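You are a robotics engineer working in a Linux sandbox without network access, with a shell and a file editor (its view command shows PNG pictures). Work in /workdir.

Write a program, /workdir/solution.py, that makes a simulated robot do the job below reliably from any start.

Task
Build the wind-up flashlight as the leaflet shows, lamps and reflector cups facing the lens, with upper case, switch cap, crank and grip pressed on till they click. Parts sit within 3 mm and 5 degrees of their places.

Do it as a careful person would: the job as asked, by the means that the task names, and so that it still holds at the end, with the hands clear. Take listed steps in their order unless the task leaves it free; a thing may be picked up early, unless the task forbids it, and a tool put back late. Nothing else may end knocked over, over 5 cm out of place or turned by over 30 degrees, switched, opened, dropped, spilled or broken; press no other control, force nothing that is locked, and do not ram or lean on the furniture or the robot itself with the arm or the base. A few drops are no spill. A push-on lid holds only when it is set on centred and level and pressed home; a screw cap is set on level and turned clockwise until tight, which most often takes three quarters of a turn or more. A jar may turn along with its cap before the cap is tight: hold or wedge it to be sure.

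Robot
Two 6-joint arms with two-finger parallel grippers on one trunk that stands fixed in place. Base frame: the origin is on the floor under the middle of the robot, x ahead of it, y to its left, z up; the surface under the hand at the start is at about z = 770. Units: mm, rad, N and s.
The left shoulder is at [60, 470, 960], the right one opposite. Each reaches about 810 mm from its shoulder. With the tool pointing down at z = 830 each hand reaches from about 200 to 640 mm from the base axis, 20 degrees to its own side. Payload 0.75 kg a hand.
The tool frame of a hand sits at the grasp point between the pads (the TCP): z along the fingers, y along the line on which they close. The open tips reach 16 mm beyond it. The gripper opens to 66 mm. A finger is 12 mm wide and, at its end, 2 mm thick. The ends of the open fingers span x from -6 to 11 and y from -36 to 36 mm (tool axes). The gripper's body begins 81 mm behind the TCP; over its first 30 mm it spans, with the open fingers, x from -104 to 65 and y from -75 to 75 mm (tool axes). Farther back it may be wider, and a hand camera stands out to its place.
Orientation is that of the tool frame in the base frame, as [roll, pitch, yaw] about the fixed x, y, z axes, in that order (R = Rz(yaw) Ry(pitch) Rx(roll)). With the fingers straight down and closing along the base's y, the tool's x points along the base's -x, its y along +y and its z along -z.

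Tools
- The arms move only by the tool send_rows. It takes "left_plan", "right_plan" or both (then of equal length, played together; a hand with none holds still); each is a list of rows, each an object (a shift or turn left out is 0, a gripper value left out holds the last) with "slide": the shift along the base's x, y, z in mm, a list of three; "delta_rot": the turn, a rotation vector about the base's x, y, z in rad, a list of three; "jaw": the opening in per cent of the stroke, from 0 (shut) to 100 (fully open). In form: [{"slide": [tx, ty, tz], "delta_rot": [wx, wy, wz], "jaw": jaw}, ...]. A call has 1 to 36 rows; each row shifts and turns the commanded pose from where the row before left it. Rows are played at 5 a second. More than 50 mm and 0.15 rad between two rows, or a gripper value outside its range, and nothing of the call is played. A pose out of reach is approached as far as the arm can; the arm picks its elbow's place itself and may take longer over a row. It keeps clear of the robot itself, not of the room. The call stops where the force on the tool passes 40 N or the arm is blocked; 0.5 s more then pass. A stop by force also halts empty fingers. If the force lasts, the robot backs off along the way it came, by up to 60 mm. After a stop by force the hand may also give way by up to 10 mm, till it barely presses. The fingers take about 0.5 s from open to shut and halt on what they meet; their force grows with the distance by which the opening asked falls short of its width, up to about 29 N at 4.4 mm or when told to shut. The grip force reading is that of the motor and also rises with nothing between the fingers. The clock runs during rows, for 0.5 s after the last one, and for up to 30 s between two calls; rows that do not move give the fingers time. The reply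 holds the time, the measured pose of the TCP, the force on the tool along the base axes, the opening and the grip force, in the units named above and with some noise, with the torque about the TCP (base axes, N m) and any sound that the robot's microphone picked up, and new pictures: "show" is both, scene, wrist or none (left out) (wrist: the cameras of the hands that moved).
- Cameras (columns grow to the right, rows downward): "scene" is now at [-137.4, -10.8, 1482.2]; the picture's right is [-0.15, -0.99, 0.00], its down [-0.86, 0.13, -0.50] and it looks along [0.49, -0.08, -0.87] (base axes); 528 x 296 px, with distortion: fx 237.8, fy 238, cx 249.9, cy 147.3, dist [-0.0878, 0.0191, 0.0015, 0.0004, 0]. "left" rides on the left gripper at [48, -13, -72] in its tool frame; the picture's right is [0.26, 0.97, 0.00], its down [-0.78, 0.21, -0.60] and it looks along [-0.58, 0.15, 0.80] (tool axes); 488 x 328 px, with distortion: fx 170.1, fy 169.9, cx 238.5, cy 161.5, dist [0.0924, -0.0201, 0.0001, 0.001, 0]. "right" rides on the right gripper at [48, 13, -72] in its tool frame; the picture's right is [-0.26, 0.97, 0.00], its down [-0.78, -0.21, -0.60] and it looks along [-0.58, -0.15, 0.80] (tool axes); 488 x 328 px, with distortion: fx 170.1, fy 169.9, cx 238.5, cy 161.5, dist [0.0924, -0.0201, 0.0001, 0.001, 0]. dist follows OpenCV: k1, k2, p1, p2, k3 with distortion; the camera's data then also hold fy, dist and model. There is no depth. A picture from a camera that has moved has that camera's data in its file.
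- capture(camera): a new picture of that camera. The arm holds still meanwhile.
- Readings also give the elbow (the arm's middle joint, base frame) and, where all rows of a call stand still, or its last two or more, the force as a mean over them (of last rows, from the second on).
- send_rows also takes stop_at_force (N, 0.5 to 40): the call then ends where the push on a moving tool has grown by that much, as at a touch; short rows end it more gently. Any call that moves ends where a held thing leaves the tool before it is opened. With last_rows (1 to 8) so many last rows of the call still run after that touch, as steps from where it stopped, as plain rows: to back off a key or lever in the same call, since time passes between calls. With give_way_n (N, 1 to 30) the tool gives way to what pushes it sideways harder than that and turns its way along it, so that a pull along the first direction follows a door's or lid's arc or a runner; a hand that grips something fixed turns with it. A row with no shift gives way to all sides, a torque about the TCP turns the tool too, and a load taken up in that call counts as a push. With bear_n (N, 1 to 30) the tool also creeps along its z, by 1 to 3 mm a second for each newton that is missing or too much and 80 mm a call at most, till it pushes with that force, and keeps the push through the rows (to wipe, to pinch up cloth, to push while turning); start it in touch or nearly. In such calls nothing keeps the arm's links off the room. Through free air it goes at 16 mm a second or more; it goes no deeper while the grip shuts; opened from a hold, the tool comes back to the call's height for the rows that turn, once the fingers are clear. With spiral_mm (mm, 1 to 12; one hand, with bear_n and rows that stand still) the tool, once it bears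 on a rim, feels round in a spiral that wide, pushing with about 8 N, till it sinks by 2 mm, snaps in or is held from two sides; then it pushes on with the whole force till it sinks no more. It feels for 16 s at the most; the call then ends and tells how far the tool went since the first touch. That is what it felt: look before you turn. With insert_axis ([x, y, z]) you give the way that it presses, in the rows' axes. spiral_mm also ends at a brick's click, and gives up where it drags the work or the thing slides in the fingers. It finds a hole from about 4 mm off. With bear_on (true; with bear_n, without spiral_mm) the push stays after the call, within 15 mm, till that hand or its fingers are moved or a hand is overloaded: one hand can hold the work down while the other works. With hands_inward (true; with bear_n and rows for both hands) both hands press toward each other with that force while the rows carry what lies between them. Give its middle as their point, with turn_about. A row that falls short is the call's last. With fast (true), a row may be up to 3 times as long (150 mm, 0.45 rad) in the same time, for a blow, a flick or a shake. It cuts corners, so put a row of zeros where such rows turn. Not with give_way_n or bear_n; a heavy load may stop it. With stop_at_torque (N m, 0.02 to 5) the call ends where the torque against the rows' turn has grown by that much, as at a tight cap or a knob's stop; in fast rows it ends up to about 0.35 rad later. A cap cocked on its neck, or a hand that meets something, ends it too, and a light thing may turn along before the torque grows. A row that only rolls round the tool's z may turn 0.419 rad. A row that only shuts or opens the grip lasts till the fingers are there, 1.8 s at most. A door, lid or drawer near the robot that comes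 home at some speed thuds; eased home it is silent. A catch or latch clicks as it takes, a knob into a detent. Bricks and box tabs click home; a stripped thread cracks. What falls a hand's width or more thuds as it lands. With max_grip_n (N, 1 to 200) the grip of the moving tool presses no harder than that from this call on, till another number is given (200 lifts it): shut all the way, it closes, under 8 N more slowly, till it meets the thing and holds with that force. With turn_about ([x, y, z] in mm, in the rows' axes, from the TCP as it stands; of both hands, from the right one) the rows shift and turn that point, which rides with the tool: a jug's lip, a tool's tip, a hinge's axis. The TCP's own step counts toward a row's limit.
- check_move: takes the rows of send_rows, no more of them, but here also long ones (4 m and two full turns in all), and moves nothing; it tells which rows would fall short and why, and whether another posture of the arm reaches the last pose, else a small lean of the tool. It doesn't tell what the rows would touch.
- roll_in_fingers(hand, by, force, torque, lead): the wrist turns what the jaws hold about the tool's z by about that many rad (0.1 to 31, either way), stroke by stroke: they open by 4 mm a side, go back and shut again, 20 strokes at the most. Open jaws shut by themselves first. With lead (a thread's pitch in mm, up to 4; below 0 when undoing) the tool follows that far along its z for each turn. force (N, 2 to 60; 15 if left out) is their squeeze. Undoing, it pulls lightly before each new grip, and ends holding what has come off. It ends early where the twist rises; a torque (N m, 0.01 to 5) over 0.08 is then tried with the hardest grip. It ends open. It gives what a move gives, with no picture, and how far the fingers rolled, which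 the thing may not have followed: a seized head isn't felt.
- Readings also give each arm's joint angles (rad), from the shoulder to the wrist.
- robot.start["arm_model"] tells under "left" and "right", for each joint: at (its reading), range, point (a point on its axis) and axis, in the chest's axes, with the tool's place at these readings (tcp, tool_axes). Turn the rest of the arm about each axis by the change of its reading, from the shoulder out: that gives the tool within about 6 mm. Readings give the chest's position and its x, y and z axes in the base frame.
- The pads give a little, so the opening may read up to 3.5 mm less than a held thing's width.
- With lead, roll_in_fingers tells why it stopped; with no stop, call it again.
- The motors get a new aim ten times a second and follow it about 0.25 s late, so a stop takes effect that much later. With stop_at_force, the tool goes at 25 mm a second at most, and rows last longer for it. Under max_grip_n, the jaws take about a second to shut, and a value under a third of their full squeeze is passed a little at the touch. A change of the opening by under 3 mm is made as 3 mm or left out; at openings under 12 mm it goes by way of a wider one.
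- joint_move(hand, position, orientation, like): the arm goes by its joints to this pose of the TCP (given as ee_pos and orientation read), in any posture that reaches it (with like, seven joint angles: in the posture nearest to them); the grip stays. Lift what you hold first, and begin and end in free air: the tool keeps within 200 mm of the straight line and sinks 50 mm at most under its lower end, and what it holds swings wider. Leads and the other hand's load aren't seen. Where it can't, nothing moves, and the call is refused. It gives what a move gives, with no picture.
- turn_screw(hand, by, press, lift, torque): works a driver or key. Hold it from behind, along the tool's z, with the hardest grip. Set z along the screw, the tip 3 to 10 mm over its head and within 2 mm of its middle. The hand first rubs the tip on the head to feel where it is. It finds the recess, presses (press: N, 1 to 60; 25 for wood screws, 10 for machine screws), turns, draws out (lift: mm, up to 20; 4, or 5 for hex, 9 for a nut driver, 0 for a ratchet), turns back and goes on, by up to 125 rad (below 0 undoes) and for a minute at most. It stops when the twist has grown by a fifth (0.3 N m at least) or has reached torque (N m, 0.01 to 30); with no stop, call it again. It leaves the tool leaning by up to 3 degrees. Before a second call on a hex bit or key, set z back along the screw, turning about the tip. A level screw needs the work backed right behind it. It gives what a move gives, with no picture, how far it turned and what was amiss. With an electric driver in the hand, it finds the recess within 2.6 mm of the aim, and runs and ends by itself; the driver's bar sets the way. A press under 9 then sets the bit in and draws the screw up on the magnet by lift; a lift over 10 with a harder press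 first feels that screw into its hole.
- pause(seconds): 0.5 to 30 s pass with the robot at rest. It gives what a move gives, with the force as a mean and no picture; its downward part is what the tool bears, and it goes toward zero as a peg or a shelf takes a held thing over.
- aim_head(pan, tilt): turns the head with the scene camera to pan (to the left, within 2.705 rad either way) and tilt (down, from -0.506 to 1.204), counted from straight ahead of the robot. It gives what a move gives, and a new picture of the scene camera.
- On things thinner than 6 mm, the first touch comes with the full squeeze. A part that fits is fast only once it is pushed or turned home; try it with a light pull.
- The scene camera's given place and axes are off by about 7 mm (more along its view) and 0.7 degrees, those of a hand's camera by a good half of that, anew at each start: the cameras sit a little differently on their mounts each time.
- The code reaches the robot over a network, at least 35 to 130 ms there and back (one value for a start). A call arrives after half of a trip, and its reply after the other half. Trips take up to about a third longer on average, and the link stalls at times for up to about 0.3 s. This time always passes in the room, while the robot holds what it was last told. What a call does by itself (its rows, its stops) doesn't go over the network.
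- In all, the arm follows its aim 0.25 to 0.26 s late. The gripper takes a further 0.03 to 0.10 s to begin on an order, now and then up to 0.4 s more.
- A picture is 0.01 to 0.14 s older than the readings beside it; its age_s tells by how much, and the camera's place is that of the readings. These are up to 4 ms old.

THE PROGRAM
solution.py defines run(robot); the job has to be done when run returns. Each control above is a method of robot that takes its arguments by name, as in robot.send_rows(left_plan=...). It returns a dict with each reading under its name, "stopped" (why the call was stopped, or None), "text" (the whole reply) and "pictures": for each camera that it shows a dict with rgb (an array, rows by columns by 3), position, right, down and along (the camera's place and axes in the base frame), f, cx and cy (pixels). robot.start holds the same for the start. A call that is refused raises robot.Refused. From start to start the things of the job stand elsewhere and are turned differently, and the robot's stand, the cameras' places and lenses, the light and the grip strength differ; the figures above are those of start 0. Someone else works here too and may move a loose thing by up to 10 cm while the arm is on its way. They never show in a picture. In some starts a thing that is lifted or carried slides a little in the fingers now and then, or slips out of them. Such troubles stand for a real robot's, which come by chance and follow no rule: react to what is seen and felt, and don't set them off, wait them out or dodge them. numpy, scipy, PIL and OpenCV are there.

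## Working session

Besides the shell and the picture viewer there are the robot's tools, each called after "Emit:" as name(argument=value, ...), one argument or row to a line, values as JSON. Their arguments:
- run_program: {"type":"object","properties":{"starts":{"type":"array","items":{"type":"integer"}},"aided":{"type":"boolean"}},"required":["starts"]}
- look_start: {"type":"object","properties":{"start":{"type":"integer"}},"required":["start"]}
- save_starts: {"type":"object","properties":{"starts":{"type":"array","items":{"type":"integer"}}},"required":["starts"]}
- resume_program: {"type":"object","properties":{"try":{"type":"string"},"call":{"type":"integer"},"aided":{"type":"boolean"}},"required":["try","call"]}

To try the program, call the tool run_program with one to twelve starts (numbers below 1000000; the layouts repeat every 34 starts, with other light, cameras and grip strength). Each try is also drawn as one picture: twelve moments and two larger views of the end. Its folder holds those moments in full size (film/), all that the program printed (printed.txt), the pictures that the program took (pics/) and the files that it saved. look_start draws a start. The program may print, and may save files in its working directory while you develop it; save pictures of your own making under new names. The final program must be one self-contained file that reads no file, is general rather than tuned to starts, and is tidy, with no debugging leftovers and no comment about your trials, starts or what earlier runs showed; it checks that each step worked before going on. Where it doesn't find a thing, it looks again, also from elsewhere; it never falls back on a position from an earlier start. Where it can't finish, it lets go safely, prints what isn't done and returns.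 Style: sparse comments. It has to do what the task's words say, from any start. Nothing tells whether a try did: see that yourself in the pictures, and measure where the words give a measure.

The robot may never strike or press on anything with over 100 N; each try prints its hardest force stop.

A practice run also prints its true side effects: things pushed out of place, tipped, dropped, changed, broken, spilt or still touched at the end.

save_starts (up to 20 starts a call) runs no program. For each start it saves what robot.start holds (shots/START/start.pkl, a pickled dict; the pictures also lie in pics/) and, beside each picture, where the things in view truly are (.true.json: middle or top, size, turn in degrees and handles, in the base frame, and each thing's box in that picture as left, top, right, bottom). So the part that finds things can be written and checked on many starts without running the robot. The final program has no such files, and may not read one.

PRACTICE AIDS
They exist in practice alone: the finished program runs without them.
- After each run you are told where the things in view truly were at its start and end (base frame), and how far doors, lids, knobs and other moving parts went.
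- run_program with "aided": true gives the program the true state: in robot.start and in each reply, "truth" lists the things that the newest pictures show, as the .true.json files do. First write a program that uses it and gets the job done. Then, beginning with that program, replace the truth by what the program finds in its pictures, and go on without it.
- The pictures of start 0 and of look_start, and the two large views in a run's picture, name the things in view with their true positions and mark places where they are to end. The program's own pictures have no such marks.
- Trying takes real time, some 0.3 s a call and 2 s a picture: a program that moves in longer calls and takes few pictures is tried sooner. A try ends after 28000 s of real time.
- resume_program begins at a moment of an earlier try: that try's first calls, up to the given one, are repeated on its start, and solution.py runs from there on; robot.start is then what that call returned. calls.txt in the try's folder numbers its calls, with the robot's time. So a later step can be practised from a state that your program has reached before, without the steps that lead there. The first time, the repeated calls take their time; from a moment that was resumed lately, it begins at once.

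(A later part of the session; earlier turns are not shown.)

```bash
cd /workdir; cat src/f_arm.py
```

```text
# ---------------------------------------------------------------- one arm

class Trouble(Exception):
    """A step that did not work."""


class Slack:
    """How far each joint's command leads it within its friction band, tracked by a particle filter."""
    BAND = np.array([3, 14, 8, 3, 4, 3]) * 1e-3

    def __init__(self, n=400):
        self.random = np.random.default_rng(1)
        self.band = self.BAND[:, None] * np.exp(0.3 * self.random.normal(size=(6, n)))
        self.forget()

    def forget(self):
        self.lead = self.band * self.random.uniform(-1, 1, self.band.shape)

    def follow(self, orders, moved, seconds, noise, free):
        """Updates the particles after a run of orders. When the tool is not free, the lead beyond the band is a push."""
        shape = self.band.shape
        orders = orders[..., None] + np.zeros(shape)
        orders[-1] += noise @ self.random.normal(size=(noise.shape[1], shape[1]))
        held, lead = self.lead, self.lead + orders.sum(0)
        if not free:
            self.lead = lead - moved[:, None]
            return
        for order in orders:
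            held = np.clip(held + order, -self.band, self.band)
        held *= np.exp(-seconds / 17)
        off = (lead - held - moved[:, None]) / (0.0006 + 0.05 * np.abs(moved[:, None]))
        weight = np.cumsum((1 + off ** 2 / 4) ** -2.5, 1)
        picks = np.array([np.searchsorted(w, (np.arange(shape[1]) + 0.5) / shape[1] * w[-1]) for w in weight])
        self.lead = np.take_along_axis(held, picks, 1)
        usual = self.BAND[:, None]
        band = np.take_along_axis(self.band, picks, 1)
        self.band = usual * (band / usual) ** 0.995 * np.exp(0.025 * self.random.normal(size=shape))

    def best_shift(self, to_joints, to_miss, miss):
        """The shift of the command that is likeliest to remove a miss."""
        band, lead = self.band[:, ::8], self.lead[:, ::8]
        best = np.linalg.solve(to_miss @ to_joints, miss)
        for width in 5.0, 2.5, 1.2, 0.6, 0.3, 0.15:
            shifts = best + width * np.r_[np.zeros((1, 3)), self.random.normal(size=(150, 3))]
            ahead = lead + (shifts @ to_joints.T)[..., None]
            gain = to_miss @ (ahead - 0.95 * np.clip(ahead, -band, band))
            cost = ((gain.mean(2) - miss) ** 2 + 0.4 * gain.var(2)).sum(1) + 0.004 * (shifts ** 2).sum(1)
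            best = shifts[cost.argmin()]
        return best


def straight(start, end):
    """Poses along a straight move that slows down at its end."""
    d = gap(end, start)
    size = max(norm(d[:3]) / 12, norm(d[3:]) / 0.08)
    n = int(size) + 2 if size > 0.05 else 0
    return [nudge(start, d * (1 - (1 - (k + 1) / n) ** 1.6)) for k in range(n)]


class Arm:
    STIFFNESS, TOUCH = np.array([43, 265, 227, 10, 37, 10]) * 1e3, 5.5

    def __init__(self, robot, name):
        self.robot, self.name, self.side = robot, name, 1 if name == 'right' else -1
        self.calibration, self.slack = Calibration(self.side), Slack()
        self.gains, self.snaps = np.ones(3), 0
        self.read(robot.start)
        self.mount = inv(forward(self.side, self.q) @ self.calibration.flange()) @ View(robot.start['pictures'][name]).pose

    def read(self, reply):
        self.reply, self.time = reply, reply['time']
        self.q = read_joints(self.name, reply)
        self.width, self.force = reply[self.name + '_width'], reply[self.name + '_contact_force'][2]
        self.snaps += any(line.startswith('heard') and 'snap' in line for line in reply['text'].splitlines())

    @property
    def pose(self):
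        return self.calibration.tool(self.q)

    def sag(self, q):
        return chain(self.side, q)[1][2] * [0, 4.2e-5, 2.5e-5, 0, 0, 0]

    def aim(self, aims, **options):
        """Moves the joints' commands from the first of aims through the others."""
        poses = [forward(self.side, q + self.sag(q)) for q in aims]
        return self.send(list(map(gap, poses[1:], poses)), np.diff(aims, axis=0), **options)

    def send(self, steps, orders=np.zeros((1, 6)), jaw=None, free=True, jaw_step=0, **options):
        """Plays steps (shift and turn) that change the joints' commands by orders."""
        rows = []
        for k, d in enumerate(steps):
            n = int(max(norm(d[:3]) / 48, norm(d[3:]) / 0.145)) + 1
            rows += [dict(slide=(d[:3] / n).tolist(), delta_rot=(d[3:] / n).tolist()) for _ in range(n)]
            if k == jaw_step and jaw is not None:
                rows[-n]['jaw'] = float(np.clip(jaw / 0.66, 0, 100))
        q, then = self.q, self.time
        for k in range(0, len(rows), 36):
            try:
                self.read(self.robot.send_rows(**{self.name + '_plan': rows[k:k + 36]}, **options))
            except self.robot.Refused as refusal:
                raise Trouble(refusal)
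            stopped = self.reply['stopped']
            if stopped or 'out of reach' in self.reply['text'] or 'bear_n' in options:
                self.slack.forget()
                if 'bear_n' in options or 'now the measured one' in (stopped or ''):
                    self.slack.lead -= 0.6 * self.sag(self.q)[:, None]
                if stopped and free:
                    raise Trouble(stopped)
                return
        rough = np.linalg.pinv(chain(self.side, self.q)[1])[:, 3:] * 0.004 * np.any(np.array(steps)[:, 3:])
        noise = np.c_[np.eye(6) * 0.0005 * np.any(steps), rough]
        free = free and (len(rows) > 3 or abs(self.force) < self.TOUCH)
        self.slack.follow(orders, self.q - q, min(self.time - then - 0.2 * len(rows), 20), noise, free)

    def follow(self, path, **options):
        """Goes along joint angles, taking up the slack wherever a joint turns round."""
        path = np.vstack([self.q, path])
        band, leads = self.slack.band.mean(1), [self.slack.lead.mean(1)]
        for step in np.diff(path, axis=0):
            leads.append(np.clip(leads[-1] + 6 * step, -0.9 * band, 0.9 * band))
        self.aim(path + leads, **options)

    def to_joints(self):
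        return np.linalg.pinv(chain(self.side, self.q + self.slack.lead.mean(1))[1])[:, :3]

    def slide(self, shifts, **options):
        """Pure shifts of the command; they are carried out more finely than turns."""
        return self.send([np.r_[d, 0, 0, 0] for d in shifts], shifts @ self.to_joints().T, **options)

    def line(self, T, **options):
        self.follow([self.calibration.joints(S) for S in straight(self.pose, T) or [T]], **options)

    def step(self, point, goal, **options):
        """One fine step that brings a point of the tool to a goal."""
        here = apply(self.pose, point)
        W = np.diag([1, 1, 0.5])
        J = self.calibration.tool(self.q, here)[1][:3, :6]
        d = self.slack.best_shift(self.to_joints(), W @ J, W @ (goal - here))
        return self.slide([0.75 * d, 0.25 * d] if norm(d) > 3 else [d], **options)

    def settle(self, point, goal, tolerance=0.4, tries=6):
        for _ in range(tries):
            if norm((goal - apply(self.pose, point)) * [1, 1, 0.4]) < tolerance or self.force > self.TOUCH + 1:
                return
            self.step(point, goal)
        if norm((goal - apply(self.pose, point)) * [1, 1, 0.4]) > 3.5:
            raise Trouble('the hand does not get there')

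    def lower(self, point, goal, depth, guided=-np.inf, force=TOUCH):
        """Lowers a point of the tool over a goal until it is down to depth or bears with a force; returns its height.

        Below the height guided, it is left to the seat to steer."""
        before = np.inf
        for _ in range(22):
            here = apply(self.pose, point)
            height = here[2] - goal[2]
            if height < depth + 0.4 or self.force > force + 4 * (before - height > 1):
                break
            before = height
            self.step(point, np.r_[(here if height < guided else goal)[:2], goal[2] + max(height - 2.4, depth - 0.6)])
        return apply(self.pose, point)[2] - goal[2]

    def ease(self):
        for _ in range(4):
            if self.force > self.TOUCH - 1:
                self.slide([EZ * min(0.6 * self.force - 1.5, 3)], free=False)

    def rise(self, height):
        start = apply(self.pose, PAD)
        for z in np.linspace(0, 1, int(height / 5) + 2)[1:] ** 1.3 * height:
            self.step(PAD, start + EZ * z)

    def travel(self, T, lift, jaw=None):
        """A move by the joints, raised wherever lift(pose) asks for it."""
        joints, tool = self.calibration.joints, self.calibration.tool
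        start, end = (shift(z=lift(S)) @ S for S in (self.pose, T))
        q0, q1 = joints(start), joints(end)
        poses = [tool(q0 + (q1 - q0) * t) for t in np.linspace(0, 1, 13)]
        n = int(sum(max(norm(d[:3]) / 30, norm(d[3:]) / 0.1) for d in map(gap, poses[1:], poses))) + 3
        t = np.arange(1, n) / n
        poses = [tool(q0 + (q1 - q0) * k) for k in 0.35 * t + 0.65 * t * t * (3 - 2 * t)]
        lifts = np.array([lift(S) for S in poses])
        poses = [shift(z=(lifts - 8 * np.abs(np.arange(n - 1) - k)).max()) @ S for k, S in enumerate(poses)]
        up = straight(self.pose, start)
        self.follow([joints(S) for S in up + poses + [end] + straight(end, T)], jaw=jaw, jaw_step=len(up))

    def bear(self, point, force):
        """Loads the joints so that a point of the tool, which is in touch, pushes down with a force."""
        upward = self.calibration.tool(self.q, apply(self.pose, point))[1][2, :6]
        load = -upward * np.clip(force - self.force, -20, 6) / self.STIFFNESS
        self.aim(self.q + self.slack.lead.mean(1) + np.outer([0, 0.33, 0.67, 1, 1, 1], load), free=False)

    def push(self, point, limit, floor):
        """Pushes down ever harder, up to a snap, a force, a height or a slip aside, and lets up; whether it snapped."""
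        snaps, start = self.snaps, apply(self.pose, point)
        for force in np.minimum(np.arange(8, limit + 8, 3.5), limit):
            self.bear(point, force)
            here = apply(self.pose, point)
            if self.snaps > snaps or self.reply['stopped'] or here[2] < floor or norm((here - start)[:2]) > 5.5:
                break
        for _ in range(5):
            if self.force > 7:
                self.bear(point, self.force / 2 + 1)
        return self.snaps > snaps

    def feel_round(self, radius):
        self.send(np.zeros((2, 6)), free=False, bear_n=4, spiral_mm=radius, insert_axis=[0, 0, -1])

    def grip(self, width):
        self.send(np.zeros((3, 6)), jaw=width, free=width > 0)

    def shot(self):
        self.send(np.zeros((1, 6)), show='wrist')
        return self.reply['pictures'][self.name], self.q, self.width

    def view(self, picture, q, width):
        view = View(picture, self.gains)
        view.pose = self.calibration.tool(q) @ self.mount
        view.bodies = [(Shape(fingers(width), 50), inv(self.mount))]
        return view

    def find_fingers(self, shots):
        """Colour gains and the camera's true place on the hand, from shots with open fingers."""
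        pictures, q, _ = zip(*shots)
        self.gains = np.median([g for g in map(white_balance, pictures) if g is not None], 0)
        given = [inv(forward(self.side, a)) @ View(p).pose for p, a in zip(pictures, q)]
        view = View({**pictures[0], 'rgb': np.mean([p['rgb'] for p in pictures], 0)}, self.gains)
        view.pose = inv(self.calibration.flange()) @ nudge(given[0], np.mean([gap(T, given[0]) for T in given], 0))
        ends, along = Shape(fingers(self.width)[:4]), unit(PAD - view.pose[:3, 3])
        fit = max((hunt([view], ends, shift(*along * depth), spread(4, 0.5), tries=12) for depth in range(-21, 22, 3)),
                  key=lambda fit: fit.score)
        self.mount = inv(fit.T) @ view.pose
```

```bash
cd /workdir; cp -r src src_060; cp cand_060.py solution.py
```

```text
(no output)
```

Emit:
run_program(
  starts=[307,311,315,320,323,326,330,333,336,338],
)

```text
start 307: the program ran to its end; ended at 2015 s after 915 calls; force stops 0; side effects: none; picture: runs/060_start307/film.png
truly, at the start (base frame, mm): dynamo middle [507.0, 132.0, 791.0], turned -157.0 degrees; storage cell middle [535.0, 302.0, 780.0], turned 138.0 degrees; storage cell middle [426.0, 240.0, 789.0], turned -132.0 degrees; small gear middle [462.0, 337.0, 779.0], turned -23.0 degrees; middle gear middle [527.0, 217.0, 783.0], turned 122.0 degrees; drive gear middle [316.0, 226.0, 792.0], turned 171.0 degrees; lamp board middle [470.0, -115.0, 794.0], turned -90.0 degrees; triple reflector middle [347.0, -228.0, 794.0], turned 143.0 degrees; front lens middle [470.0, -175.0, 794.0], turned -90.0 degrees; upper case middle [345.0, 72.0, 792.0], turned 108.0 degrees; switch cap middle [420.0, -273.0, 774.0], turned 116.0 degrees; winding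 crank middle [371.0, -131.0, 786.0], turned -141.0 degrees; crank grip middle [546.0, -36.0, 779.0], turned -5.0 degrees; assembly board middle [410.0, 20.0, 779.0], turned -90.0 degrees; lower case middle [470.0, 20.0, 796.0], turned -90.0 degrees; dead battery middle [348.0, 430.0, 798.0], turned 147.0 degrees
truly, at the end (base frame, mm): upper case middle [471.0, 21.0, 812.0], turned -89.0 degrees; switch cap middle [471.0, -31.0, 824.0], turned 88.0 degrees; winding crank middle [471.0, -22.0, 833.0], turned 92.0 degrees; crank grip middle [472.0, -50.0, 843.0], turned -13.0 degrees; new white battery middle [312.0, 430.0, 798.0], turned 147.0 degrees; dead battery middle [348.0, 430.0, 798.0], turned 147.0 degrees; new white battery middle [312.0, 475.0, 798.0], turned 147.0 degrees; dead battery middle [348.0, 475.0, 798.0], turned 147.0 degrees; new white battery middle [312.0, 520.0, 798.0], turned 147.0 degrees; battery stand middle [330.0, 475.0, 781.0], turned -90.0 degrees; dead battery middle [348.0, 520.0, 798.0], turned 147.0 degrees; untested alkaline battery middle [592.0, -356.0, 779.0], turned 17.0 degrees; test battery box middle [592.0, -330.0, 791.0], turned -95.0 degrees; untested alkaline battery middle [589.0, -317.0, 779.0], turned 157.0 degrees; rechargeable battery box middle [625.0, -466.0, 791.0], turned -104.0 degrees; rechargeable battery middle [628.0, -441.0, 779.0], turned -38.0 degrees
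The flashlight is built.

start 311: the program ran to its end; ended at 1907 s after 888 calls; force stops 0; side effects: none; picture: runs/060_start311/film.png
truly, at the start (base frame, mm): dynamo middle [296.0, 77.0, 791.0], turned 65.0 degrees; storage cell middle [256.0, -48.0, 789.0], turned 39.0 degrees; storage cell middle [408.0, 295.0, 780.0], turned 170.0 degrees; small gear middle [373.0, 116.0, 788.0], turned -169.0 degrees; middle gear middle [352.0, 232.0, 786.0], turned -155.0 degrees; drive gear middle [469.0, 111.0, 792.0], turned 12.0 degrees; lamp board middle [420.0, -165.0, 794.0], turned -90.0 degrees; triple reflector middle [260.0, -130.0, 794.0], turned -76.0 degrees; front lens middle [420.0, -225.0, 794.0], turned -90.0 degrees; upper case middle [310.0, -30.0, 792.0], turned -90.0 degrees; switch cap middle [254.0, -319.0, 774.0], turned -14.0 degrees; winding crank middle [338.0, -227.0, 786.0], turned -59.0 degrees; crank grip middle [413.0, -285.0, 786.0], turned -144.0 degrees; assembly board middle [360.0, -30.0, 779.0], turned -90.0 degrees; lower case middle [420.0, -30.0, 796.0], turned -90.0 degrees; flat battery box middle [558.0, -235.0, 791.0], turned -81.0 degrees
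truly, at the end (base frame, mm): dynamo middle [421.0, 23.0, 795.0], turned 76.0 degrees; storage cell middle [436.0, -63.0, 793.0], turned 26.0 degrees; small gear middle [421.0, 2.0, 805.0], turned -160.0 degrees; middle gear middle [421.0, -21.0, 808.0], turned -65.0 degrees; drive gear middle [422.0, -48.0, 819.0], turned 21.0 degrees; lamp board middle [421.0, -80.0, 798.0], turned -90.0 degrees; triple reflector middle [421.0, -90.0, 798.0], turned -90.0 degrees; front lens middle [421.0, -100.0, 798.0], turned -90.0 degrees; upper case middle [421.0, -29.0, 812.0], turned -90.0 degrees; winding crank middle [427.0, -73.0, 832.0], turned 98.0 degrees; crank grip middle [432.0, -100.0, 843.0], turned 152.0 degrees; dead battery middle [298.0, 425.0, 798.0], turned 147.0 degrees; dead battery middle [298.0, 470.0, 798.0], turned 147.0 degrees; new white battery middle [262.0, 425.0, 798.0], turned 147.0 degrees; new white battery middle [262.0, 470.0, 798.0], turned 147.0 degrees; dead battery middle [298.0, 380.0, 798.0], turned 147.0 degrees
The flashlight is built.

start 315: the program ran to its end; ended at 2037 s after 1019 calls; force stops 0; side effects: none; picture: runs/060_start315/film.png
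truly, at the start (base frame, mm): dynamo middle [394.0, 331.0, 791.0], turned -176.0 degrees; storage cell middle [418.0, 224.0, 789.0], turned 126.0 degrees; storage cell middle [421.0, 436.0, 780.0], turned -12.0 degrees; small gear middle [443.0, 290.0, 788.0], turned -165.0 degrees; middle gear middle [529.0, 356.0, 783.0], turned -71.0 degrees; drive gear middle [527.0, 276.0, 790.0], turned 101.0 degrees; lamp board middle [470.0, -15.0, 794.0], turned -90.0 degrees; triple reflector middle [414.0, -121.0, 794.0], turned 106.0 degrees; front lens middle [470.0, -75.0, 794.0], turned -90.0 degrees; upper case middle [360.0, 120.0, 792.0], turned -90.0 degrees; switch cap middle [419.0, -181.0, 774.0], turned 63.0 degrees; winding crank middle [333.0, -169.0, 782.0], turned -160.0 degrees; crank grip middle [531.0, 94.0, 777.0], turned -174.0 degrees; assembly board middle [410.0, 120.0, 779.0], turned -90.0 degrees; lower case middle [470.0, 120.0, 796.0], turned -90.0 degrees; dead battery middle [348.0, 530.0, 798.0], turned 147.0 degrees
truly, at the end (base frame, mm): upper case middle [471.0, 120.0, 812.0], turned -89.0 degrees; switch cap middle [471.0, 68.0, 824.0], turned 150.0 degrees; winding crank middle [471.0, 77.0, 833.0], turned 91.0 degrees; crank grip middle [472.0, 49.0, 843.0], turned 57.0 degrees; battery stand middle [330.0, 575.0, 781.0], turned -90.0 degrees; sponge middle [615.0, -480.0, 786.0]; rechargeable battery box middle [625.0, -366.0, 791.0], turned -104.0 degrees; rechargeable battery middle [626.0, -390.0, 779.0], turned 168.0 degrees; rechargeable battery middle [628.0, -341.0, 779.0], turned -38.0 degrees; test battery box middle [592.0, -230.0, 791.0], turned -95.0 degrees; assembly board middle [410.0, 120.0, 779.0], turned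 -90.0 degrees; lower case middle [471.0, 120.0, 796.0], turned -90.0 degrees; tail cap middle [730.0, -485.0, 867.0], turned -90.0 degrees; flashlight leaflet middle [673.0, 209.0, 903.0], turned -88.0 degrees; torch middle [730.0, -485.0, 822.0], turned -90.0 degrees
truly, parts that move: test key slides from 0 (shut) to 2 (open) mm: -0 at the start, -0 to -0 on the way, -0 at the end
The flashlight is built.

start 320: the program ran to its end; ended at 2246 s after 1090 calls; force stops 0; side effects: none; picture: runs/060_start320/film.png
truly, at the start (base frame, mm): dynamo middle [585.0, -55.0, 782.0], turned -109.0 degrees; storage cell middle [590.0, 160.0, 777.0], turned -92.0 degrees; small gear middle [488.0, 219.0, 788.0], turned 2.0 degrees; middle gear middle [383.0, 236.0, 786.0], turned -135.0 degrees; drive gear middle [344.0, 111.0, 790.0], turned 82.0 degrees; triple reflector middle [590.0, -117.0, 776.0], turned 8.0 degrees; front lens middle [520.0, -225.0, 794.0], turned -90.0 degrees; upper case middle [410.0, -30.0, 792.0], turned -90.0 degrees; switch cap middle [461.0, -87.0, 783.0], turned 125.0 degrees; winding crank middle [425.0, -176.0, 786.0], turned -105.0 degrees; crank grip middle [509.0, -320.0, 777.0], turned -119.0 degrees; assembly board middle [460.0, -30.0, 779.0], turned -90.0 degrees; lower case middle [520.0, -30.0, 796.0], turned -90.0 degrees; new white battery middle [362.0, 380.0, 798.0], turned 147.0 degrees; untested alkaline battery middle [639.0, -367.0, 779.0], turned 157.0 degrees; flat battery box middle [658.0, -235.0, 791.0], turned -81.0 degrees
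truly, at the end (base frame, mm): dynamo middle [519.0, 23.0, 795.0], turned -71.0 degrees; storage cell middle [504.0, -63.0, 793.0], turned 149.0 degrees; storage cell middle [534.0, -63.0, 793.0], turned 154.0 degrees; small gear middle [519.0, 3.0, 805.0], turned 71.0 degrees; middle gear middle [519.0, -21.0, 808.0], turned -26.0 degrees; drive gear middle [520.0, -48.0, 818.0], turned -142.0 degrees; lamp board middle [519.0, -79.0, 798.0], turned -91.0 degrees; triple reflector middle [519.0, -90.0, 798.0], turned -90.0 degrees; front lens middle [519.0, -100.0, 798.0], turned -90.0 degrees; upper case middle [520.0, -29.0, 812.0], turned -90.0 degrees; switch cap middle [519.0, -81.0, 824.0], turned 115.0 degrees; winding crank middle [521.0, -73.0, 833.0], turned 91.0 degrees; battery stand middle [380.0, 425.0, 781.0], turned -90.0 degrees; test battery box middle [642.0, -380.0, 791.0], turned -95.0 degrees; untested alkaline battery middle [650.0, -345.0, 779.0], turned -3.0 degrees; rechargeable battery box middle [675.0, -516.0, 791.0], turned -104.0 degrees
The flashlight is built.

start 323: the program ran to its end; ended at 2399 s after 1198 calls; force stops 0; side effects: none; picture: runs/060_start323/film.png
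truly, at the start (base frame, mm): dynamo middle [337.0, 272.0, 791.0], turned 162.0 degrees; storage cell middle [420.0, 114.0, 789.0], turned 89.0 degrees; storage cell middle [419.0, 315.0, 789.0], turned 151.0 degrees; small gear middle [442.0, 257.0, 788.0], turned -90.0 degrees; middle gear middle [327.0, 213.0, 786.0], turned -154.0 degrees; drive gear middle [294.0, 336.0, 790.0], turned -122.0 degrees; lamp board middle [470.0, -65.0, 794.0], turned -90.0 degrees; triple reflector middle [543.0, -183.0, 776.0], turned 170.0 degrees; front lens middle [470.0, -125.0, 794.0], turned -90.0 degrees; upper case middle [335.0, 88.0, 792.0], turned 88.0 degrees; switch cap middle [472.0, -181.0, 783.0], turned 39.0 degrees; winding crank middle [343.0, -65.0, 786.0], turned -149.0 degrees; crank grip middle [535.0, -71.0, 777.0], turned 102.0 degrees; assembly board middle [410.0, 70.0, 779.0], turned -90.0 degrees; lower case middle [470.0, 70.0, 796.0], turned -90.0 degrees; dead battery middle [348.0, 480.0, 798.0], turned 147.0 degrees
truly, at the end (base frame, mm): upper case middle [470.0, 71.0, 812.0], turned -90.0 degrees; switch cap middle [470.0, 19.0, 824.0], turned 86.0 degrees; winding crank middle [469.0, 27.0, 833.0], turned 88.0 degrees; crank grip middle [468.0, 0.0, 843.0], turned 118.0 degrees; new white battery middle [312.0, 480.0, 798.0], turned 147.0 degrees; dead battery middle [348.0, 480.0, 798.0], turned 147.0 degrees; new white battery middle [312.0, 525.0, 798.0], turned 147.0 degrees; dead battery middle [348.0, 525.0, 798.0], turned 147.0 degrees; battery stand middle [330.0, 525.0, 781.0], turned -90.0 degrees; new white battery middle [312.0, 570.0, 798.0], turned 147.0 degrees; dead battery middle [348.0, 570.0, 798.0], turned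 147.0 degrees; untested alkaline battery middle [592.0, -306.0, 779.0], turned 17.0 degrees; test battery box middle [592.0, -280.0, 791.0], turned -95.0 degrees; rechargeable battery box middle [625.0, -416.0, 791.0], turned -104.0 degrees; untested alkaline battery middle [589.0, -267.0, 779.0], turned 157.0 degrees; rechargeable battery middle [626.0, -440.0, 779.0], turned 168.0 degrees
truly, parts that move: test key slides from 0 (shut) to 2 (open) mm: -0 at the start, -0 to -0 on the way, -0 at the end
lamp board: the lamp board does not find its seat
grip: the grip is not in the fingers as it should be
The flashlight is built.

start 326: the program ran to its end; ended at 2471 s after 916 calls; force stops 0; side effects: none; picture: runs/060_start326/film.png
truly, at the start (base frame, mm): dynamo middle [534.0, -128.0, 782.0], turned -151.0 degrees; storage cell middle [414.0, -15.0, 789.0], turned 101.0 degrees; storage cell middle [495.0, 254.0, 780.0], turned -11.0 degrees; small gear middle [499.0, 186.0, 788.0], turned 79.0 degrees; middle gear middle [517.0, 46.0, 786.0], turned -152.0 degrees; drive gear middle [416.0, 64.0, 792.0], turned -176.0 degrees; lamp board middle [470.0, -215.0, 794.0], turned -90.0 degrees; triple reflector middle [419.0, -188.0, 794.0], turned 1.0 degrees; front lens middle [470.0, -275.0, 794.0], turned -90.0 degrees; upper case middle [362.0, -104.0, 792.0], turned -90.0 degrees; switch cap middle [329.0, -236.0, 783.0], turned 25.0 degrees; winding crank middle [287.0, -63.0, 777.0], turned 87.0 degrees; crank grip middle [516.0, -187.0, 786.0], turned 109.0 degrees; test battery box middle [592.0, -430.0, 791.0], turned -95.0 degrees; untested alkaline battery middle [589.0, -417.0, 779.0], turned 157.0 degrees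; untested alkaline battery middle [600.0, -395.0, 779.0], turned -3.0 degrees
truly, at the end (base frame, mm): storage cell middle [454.0, -114.0, 793.0], turned 79.0 degrees; small gear middle [470.0, -49.0, 805.0], turned 23.0 degrees; middle gear middle [470.0, -73.0, 808.0], turned -137.0 degrees; drive gear middle [470.0, -99.0, 818.0], turned 165.0 degrees; lamp board middle [469.0, -131.0, 798.0], turned -90.0 degrees; triple reflector middle [469.0, -141.0, 798.0], turned -90.0 degrees; upper case middle [362.0, -104.0, 792.0], turned -90.0 degrees; switch cap middle [329.0, -236.0, 783.0], turned 25.0 degrees; winding crank middle [287.0, -63.0, 777.0], turned 87.0 degrees; crank grip middle [517.0, -187.0, 786.0], turned 46.0 degrees; battery stand middle [330.0, 375.0, 781.0], turned -90.0 degrees; test battery box middle [592.0, -430.0, 791.0], turned -95.0 degrees; untested alkaline battery middle [589.0, -417.0, 779.0], turned 157.0 degrees; untested alkaline battery middle [592.0, -456.0, 779.0], turned 17.0 degrees; untested alkaline battery middle [600.0, -395.0, 779.0], turned -3.0 degrees; rechargeable battery box middle [625.0, -566.0, 791.0], turned -104.0 degrees
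truly, parts that move: test key slides from 0 (shut) to 2 (open) mm: -0 at the start, -0 to -0 on the way, -0 at the end
Stopped: the reflector was not found. Not mounted: reflector, lens, upper case, switch cap, crank, grip

start 330: the program ran to its end; ended at 1822 s after 877 calls; force stops 0; side effects: none; picture: runs/060_start330/film.png
truly, at the start (base frame, mm): dynamo middle [351.0, 245.0, 791.0], turned -98.0 degrees; storage cell middle [300.0, 314.0, 780.0], turned 79.0 degrees; storage cell middle [434.0, 296.0, 789.0], turned -91.0 degrees; small gear middle [411.0, 353.0, 779.0], turned -74.0 degrees; middle gear middle [374.0, 140.0, 786.0], turned -68.0 degrees; drive gear middle [288.0, 221.0, 792.0], turned 167.0 degrees; lamp board middle [420.0, -115.0, 794.0], turned -90.0 degrees; triple reflector middle [366.0, 18.0, 794.0], turned -19.0 degrees; front lens middle [420.0, -175.0, 794.0], turned -90.0 degrees; upper case middle [310.0, 20.0, 792.0], turned -90.0 degrees; switch cap middle [329.0, -160.0, 783.0], turned -118.0 degrees; winding crank middle [400.0, -280.0, 778.0], turned -8.0 degrees; crank grip middle [407.0, -219.0, 786.0], turned -160.0 degrees; assembly board middle [360.0, 20.0, 779.0], turned -90.0 degrees; lower case middle [420.0, 20.0, 796.0], turned -90.0 degrees; flashlight leaflet middle [606.0, 129.0, 903.0], turned -91.0 degrees
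truly, at the end (base frame, mm): dynamo middle [420.0, 72.0, 795.0], turned -169.0 degrees; storage cell middle [435.0, -13.0, 793.0], turned -137.0 degrees; storage cell middle [405.0, -13.0, 793.0], turned -44.0 degrees; small gear middle [420.0, 53.0, 805.0], turned -123.0 degrees; middle gear middle [420.0, 29.0, 808.0], turned -79.0 degrees; drive gear middle [421.0, 3.0, 818.0], turned -29.0 degrees; lamp board middle [419.0, -29.0, 798.0], turned -90.0 degrees; triple reflector middle [419.0, -40.0, 798.0], turned -90.0 degrees; front lens middle [419.0, -51.0, 798.0], turned -90.0 degrees; upper case middle [420.0, 21.0, 812.0], turned -90.0 degrees; winding crank middle [424.0, -22.0, 833.0], turned 95.0 degrees; crank grip middle [427.0, -50.0, 843.0], turned 146.0 degrees; dead battery middle [298.0, 430.0, 798.0], turned 147.0 degrees; new white battery middle [262.0, 430.0, 798.0], turned 147.0 degrees; dead battery middle [298.0, 475.0, 798.0], turned 147.0 degrees; new white battery middle [262.0, 475.0, 798.0], turned 147.0 degrees
The flashlight is built.

start 333: the program ran to its end; ended at 1794 s after 826 calls; force stops 0; side effects: none; picture: runs/060_start333/film.png
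truly, at the start (base frame, mm): dynamo middle [272.0, 95.0, 791.0], turned 56.0 degrees; storage cell middle [270.0, 222.0, 789.0], turned -179.0 degrees; storage cell middle [439.0, 240.0, 789.0], turned 126.0 degrees; small gear middle [365.0, 141.0, 788.0], turned -170.0 degrees; middle gear middle [486.0, -89.0, 781.0], turned -15.0 degrees; drive gear middle [318.0, 225.0, 792.0], turned 174.0 degrees; lamp board middle [420.0, -165.0, 794.0], turned -90.0 degrees; triple reflector middle [358.0, -195.0, 794.0], turned -172.0 degrees; front lens middle [420.0, -225.0, 794.0], turned -90.0 degrees; upper case middle [310.0, -30.0, 792.0], turned -90.0 degrees; switch cap middle [261.0, -208.0, 783.0], turned -64.0 degrees; winding crank middle [287.0, -287.0, 786.0], turned 9.0 degrees; crank grip middle [380.0, -269.0, 786.0], turned 15.0 degrees; assembly board middle [360.0, -30.0, 779.0], turned -90.0 degrees; lower case middle [420.0, -30.0, 796.0], turned -90.0 degrees; flat battery box middle [558.0, -235.0, 791.0], turned -81.0 degrees
truly, at the end (base frame, mm): dynamo middle [420.0, 23.0, 795.0], turned 100.0 degrees; storage cell middle [406.0, -63.0, 793.0], turned 27.0 degrees; storage cell middle [436.0, -63.0, 793.0], turned -10.0 degrees; small gear middle [420.0, 3.0, 805.0], turned -151.0 degrees; middle gear middle [420.0, -21.0, 808.0], turned 76.0 degrees; drive gear middle [421.0, -48.0, 818.0], turned 1.0 degrees; lamp board middle [420.0, -80.0, 798.0], turned -90.0 degrees; triple reflector middle [421.0, -90.0, 798.0], turned -89.0 degrees; front lens middle [421.0, -101.0, 798.0], turned -90.0 degrees; upper case middle [421.0, -30.0, 812.0], turned -89.0 degrees; winding crank middle [421.0, -73.0, 833.0], turned 91.0 degrees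; crank grip middle [421.0, -101.0, 843.0], turned 126.0 degrees; dead battery middle [298.0, 425.0, 798.0], turned 147.0 degrees; dead battery middle [298.0, 470.0, 798.0], turned 147.0 degrees; new white battery middle [262.0, 425.0, 798.0], turned 147.0 degrees; new white battery middle [262.0, 470.0, 798.0], turned 147.0 degrees
The flashlight is built.

start 336: the program ran to its end; ended at 1919 s after 925 calls; force stops 0; side effects: none; picture: runs/060_start336/film.png
truly, at the start (base frame, mm): dynamo middle [252.0, 97.0, 791.0], turned -37.0 degrees; storage cell middle [293.0, 175.0, 789.0], turned 163.0 degrees; storage cell middle [379.0, 242.0, 789.0], turned 160.0 degrees; small gear middle [446.0, 249.0, 788.0], turned 78.0 degrees; middle gear middle [367.0, 194.0, 786.0], turned 139.0 degrees; drive gear middle [467.0, 359.0, 789.0], turned -141.0 degrees; lamp board middle [420.0, -65.0, 794.0], turned -90.0 degrees; triple reflector middle [264.0, -103.0, 794.0], turned -116.0 degrees; front lens middle [420.0, -125.0, 794.0], turned -90.0 degrees; upper case middle [310.0, 70.0, 792.0], turned -90.0 degrees; switch cap middle [444.0, -152.0, 783.0], turned 161.0 degrees; winding crank middle [495.0, -110.0, 777.0], turned -122.0 degrees; crank grip middle [374.0, -60.0, 786.0], turned -14.0 degrees; lower case middle [420.0, 70.0, 796.0], turned -90.0 degrees; flashlight leaflet middle [612.0, 160.0, 903.0], turned -89.0 degrees; assembly board middle [360.0, 70.0, 779.0], turned -90.0 degrees
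truly, at the end (base frame, mm): upper case middle [422.0, 72.0, 812.0], turned -89.0 degrees; switch cap middle [422.0, 20.0, 824.0], turned 175.0 degrees; winding crank middle [422.0, 29.0, 833.0], turned 90.0 degrees; crank grip middle [422.0, 1.0, 843.0], turned 157.0 degrees; dead battery middle [298.0, 480.0, 798.0], turned 147.0 degrees; new white battery middle [262.0, 480.0, 798.0], turned 147.0 degrees; dead battery middle [298.0, 525.0, 798.0], turned 147.0 degrees; new white battery middle [262.0, 525.0, 798.0], turned 147.0 degrees; battery stand middle [280.0, 525.0, 781.0], turned -90.0 degrees; dead battery middle [298.0, 570.0, 798.0], turned 147.0 degrees; new white battery middle [262.0, 570.0, 798.0], turned 147.0 degrees; rechargeable battery middle [562.0, -449.0, 779.0], turned -14.0 degrees; rechargeable battery box middle [575.0, -416.0, 791.0], turned -104.0 degrees; rechargeable battery middle [576.0, -440.0, 779.0], turned 168.0 degrees; sponge middle [565.0, -530.0, 786.0]; rechargeable battery middle [578.0, -391.0, 779.0], turned -38.0 degrees
truly, parts that move: test key slides from 0 (shut) to 2 (open) mm: -0 at the start, -0 to -0 on the way, -0 at the end
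The flashlight is built.

start 338: the program ran to its end; ended at 3197 s after 1533 calls; force stops 0; side effects: none; picture: runs/060_start338/film.png
truly, at the start (base frame, mm): dynamo middle [406.0, 202.0, 791.0], turned -67.0 degrees; storage cell middle [353.0, 129.0, 789.0], turned 84.0 degrees; storage cell middle [557.0, 223.0, 789.0], turned -65.0 degrees; small gear middle [494.0, 151.0, 788.0], turned 164.0 degrees; middle gear middle [580.0, -109.0, 782.0], turned 90.0 degrees; drive gear middle [421.0, 91.0, 792.0], turned 93.0 degrees; lamp board middle [520.0, -165.0, 794.0], turned -90.0 degrees; triple reflector middle [585.0, -148.0, 791.0], turned -89.0 degrees; front lens middle [520.0, -225.0, 794.0], turned -90.0 degrees; upper case middle [404.0, -64.0, 792.0], turned 93.0 degrees; switch cap middle [413.0, -336.0, 774.0], turned -16.0 degrees; winding crank middle [575.0, -284.0, 782.0], turned -81.0 degrees; crank grip middle [469.0, -329.0, 777.0], turned -112.0 degrees; assembly board middle [460.0, -30.0, 779.0], turned -90.0 degrees; lower case middle [520.0, -30.0, 796.0], turned -90.0 degrees; new white battery middle [362.0, 380.0, 798.0], turned 147.0 degrees
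truly, at the end (base frame, mm): storage cell middle [504.0, -64.0, 793.0], turned 9.0 degrees; small gear middle [520.0, 2.0, 805.0], turned 173.0 degrees; middle gear middle [520.0, -22.0, 808.0], turned 150.0 degrees; drive gear middle [520.0, -48.0, 818.0], turned 76.0 degrees; lamp board middle [520.0, -80.0, 798.0], turned -90.0 degrees; triple reflector middle [519.0, -90.0, 798.0], turned -91.0 degrees; front lens middle [519.0, -101.0, 798.0], turned -90.0 degrees; upper case middle [519.0, -30.0, 812.0], turned -91.0 degrees; switch cap middle [519.0, -82.0, 824.0], turned -72.0 degrees; winding crank middle [520.0, -73.0, 833.0], turned 89.0 degrees; crank grip middle [519.0, -101.0, 843.0], turned 125.0 degrees; new white battery middle [362.0, 425.0, 798.0], turned 147.0 degrees; new white battery middle [362.0, 470.0, 798.0], turned 147.0 degrees; new white battery middle [362.0, 380.0, 798.0], turned 147.0 degrees; dead battery middle [398.0, 425.0, 798.0], turned 147.0 degrees; dead battery middle [398.0, 470.0, 798.0], turned 147.0 degrees
truly, parts that move: test key slides from 0 (shut) to 2 (open) mm: -0 at the start, -0 to -0 on the way, -0 at the end
upper case: the hand does not get there
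upper case: the hand does not get there
upper case: the hand does not get there
The flashlight is built.
```

```bash
cd /workdir; cmp solution.py cand_060.py; cat endpics.py revpics.py sheet.py zoom.py; ls runs/060_start326/pics | grep png | tail -3; ls runs/060_start326/pics | grep -c png
```

```text
import sys,glob,cv2,numpy as np,re
ims=[]
for d in sorted(glob.glob('/workdir/runs/%s_start*'%sys.argv[1])):
    fs=sorted([f for f in glob.glob(d+'/pics/*.png') if 'scene' not in f],key=lambda f:int(re.findall(r'(\d+)_',f)[-1]))
    for f in fs[-3:-1] if len(sys.argv)<3 else fs[-1:]:
        im=cv2.imread(f)[::-1,::-1]; h,w=im.shape[:2]
        im=cv2.resize(im[h//2-75:h//2+110,w//2-115:w//2+125],None,fx=1.3,fy=1.3,interpolation=cv2.INTER_CUBIC)
        im=np.uint8(255*(im/255.)**.75); cv2.putText(im,d.split('start')[-1],(3,14),0,.5,(0,255,255),1); ims.append(im)
c=4; ims+=[ims[0]*0]*(-len(ims)%c)
cv2.imwrite('/workdir/v/a.png',np.vstack([np.hstack(ims[k:k+c]) for k in range(0,len(ims),c)]))
import sys,glob,cv2,numpy as np,re,os
ims=[]
for d in sorted(glob.glob('/workdir/runs/%s_start*'%sys.argv[1])):
    fs=sorted([f for f in glob.glob(d+'/pics/*.png') if 'scene' not in f],key=lambda f:int(os.path.basename(f).split('_')[0]))
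    good=[]
    for f in fs:
        im=cv2.imread(f)[::-1,::-1]; h,w=im.shape[:2]; c=im[h//2-75:h//2+110,w//2-115:w//2+125]
        H,S,V=cv2.split(cv2.cvtColor(c,cv2.COLOR_BGR2HSV))
        red=(((H<4)|(H>175))&(S>130)&(V>70)).sum(); org=((H>8)&(H<18)&(S>130)).sum(); gr=((H>45)&(H<80)&(S>70)).sum()
        if red>450 and org>3500 and gr>120: good.append((f,c))
    for f,c in good[-2:]:
        im=cv2.resize(c,None,fx=1.3,fy=1.3,interpolation=cv2.INTER_CUBIC)
        im=np.uint8(255*(im/255.)**.85); cv2.putText(im,d.split('start')[-1]+' '+os.path.basename(f)[:4],(3,14),0,.5,(0,255,255),1); ims.append(im)
c=4; ims+=[ims[0]*0]*(-len(ims)%c)
cv2.imwrite('/workdir/v/a.png',np.vstack([np.hstack(ims[k:k+c]) for k in range(0,len(ims),c)]))
import sys,glob,cv2,numpy as np,os
run,a,b=sys.argv[1],int(sys.argv[2]),int(sys.argv[3]); step=int(sys.argv[4]) if len(sys.argv)>4 else 1
cols=int(sys.argv[5]) if len(sys.argv)>5 else 6
num=lambda f:int(os.path.basename(f).split('_')[0])
fs=sorted([f for f in glob.glob('/workdir/runs/%s/pics/*.png'%run) if 'scene' not in f and a<=num(f)<=b],key=num)[::step]
ims=[]
for f in fs:
    im=cv2.imread(f)[::-1,::-1]; h,w=im.shape[:2]
    W=1320//cols
    im=cv2.resize(im[h//2-80:h//2+120,w//2-125:w//2+135],(W,W*200//260),interpolation=cv2.INTER_CUBIC)
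    im=np.uint8(255*(im/255.)**.7); cv2.putText(im,os.path.basename(f)[:-4].replace('_left','L').replace('_right','R'),(3,14),0,.5,(0,255,255),1); ims.append(im)
ims+=[ims[0]*0]*(-len(ims)%cols)
cv2.imwrite('/workdir/v/a.png',np.vstack([np.hstack(ims[k:k+cols]) for k in range(0,len(ims),cols)])); print(len(fs))
import sys,glob,cv2,numpy as np,os
run=sys.argv[1]; ims=[]; cols=int(os.environ.get('C',3)); W=1320//cols
for n in sys.argv[2:]:
    f=[f for f in glob.glob('/workdir/runs/%s/pics/%03d_*.png'%(run,int(n))) if 'scene' not in f][0]
    im=cv2.imread(f)[::-1,::-1]; h,w=im.shape[:2]
    im=cv2.resize(im[h//2-70:h//2+90,w//2-100:w//2+110],(W,W*160//210),interpolation=cv2.INTER_CUBIC)
    im=np.uint8(255*(im/255.)**.65); cv2.putText(im,n,(3,14),0,.5,(0,255,255),1); ims.append(im)
ims+=[ims[0]*0]*(-len(ims)%cols)
cv2.imwrite('/workdir/v/a.png',np.vstack([np.hstack(ims[k:k+cols]) for k in range(0,len(ims),cols)]))
976_right.png
978_right.png
981_right.png
294
```

```bash
cd /workdir; ls runs/060_start326/pics | grep png | sed 's/_.*//' | tr '\n' ' ' | tail -c 700; python3 sheet.py 060_start326 560 760 1 8
```

```text
545 548 550 552 555 557 559 561 563 565 568 570 572 574 576 579 581 584 598 600 623 625 628 630 632 634 636 638 640 644 646 648 650 652 654 656 658 660 663 665 667 670 672 674 676 678 680 682 684 687 690 692 694 697 699 702 704 706 709 713 715 718 720 722 724 726 729 731 733 736 738 741 743 745 747 749 751 753 755 757 760 762 765 768 770 772 775 777 780 783 785 787 791 793 796 799 801 803 805 809 812 814 816 818 820 822 824 826 828 831 833 835 837 839 841 843 846 848 850 852 855 858 860 863 866 868 871 873 875 878 881 883 886 888 890 892 895 897 901 903 905 908 911 913 915 917 919 921 923 925 927 930 932 934 936 938 941 943 945 947 949 951 953 955 957 960 962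 964 966 968 970 974 976 978 981 74
```

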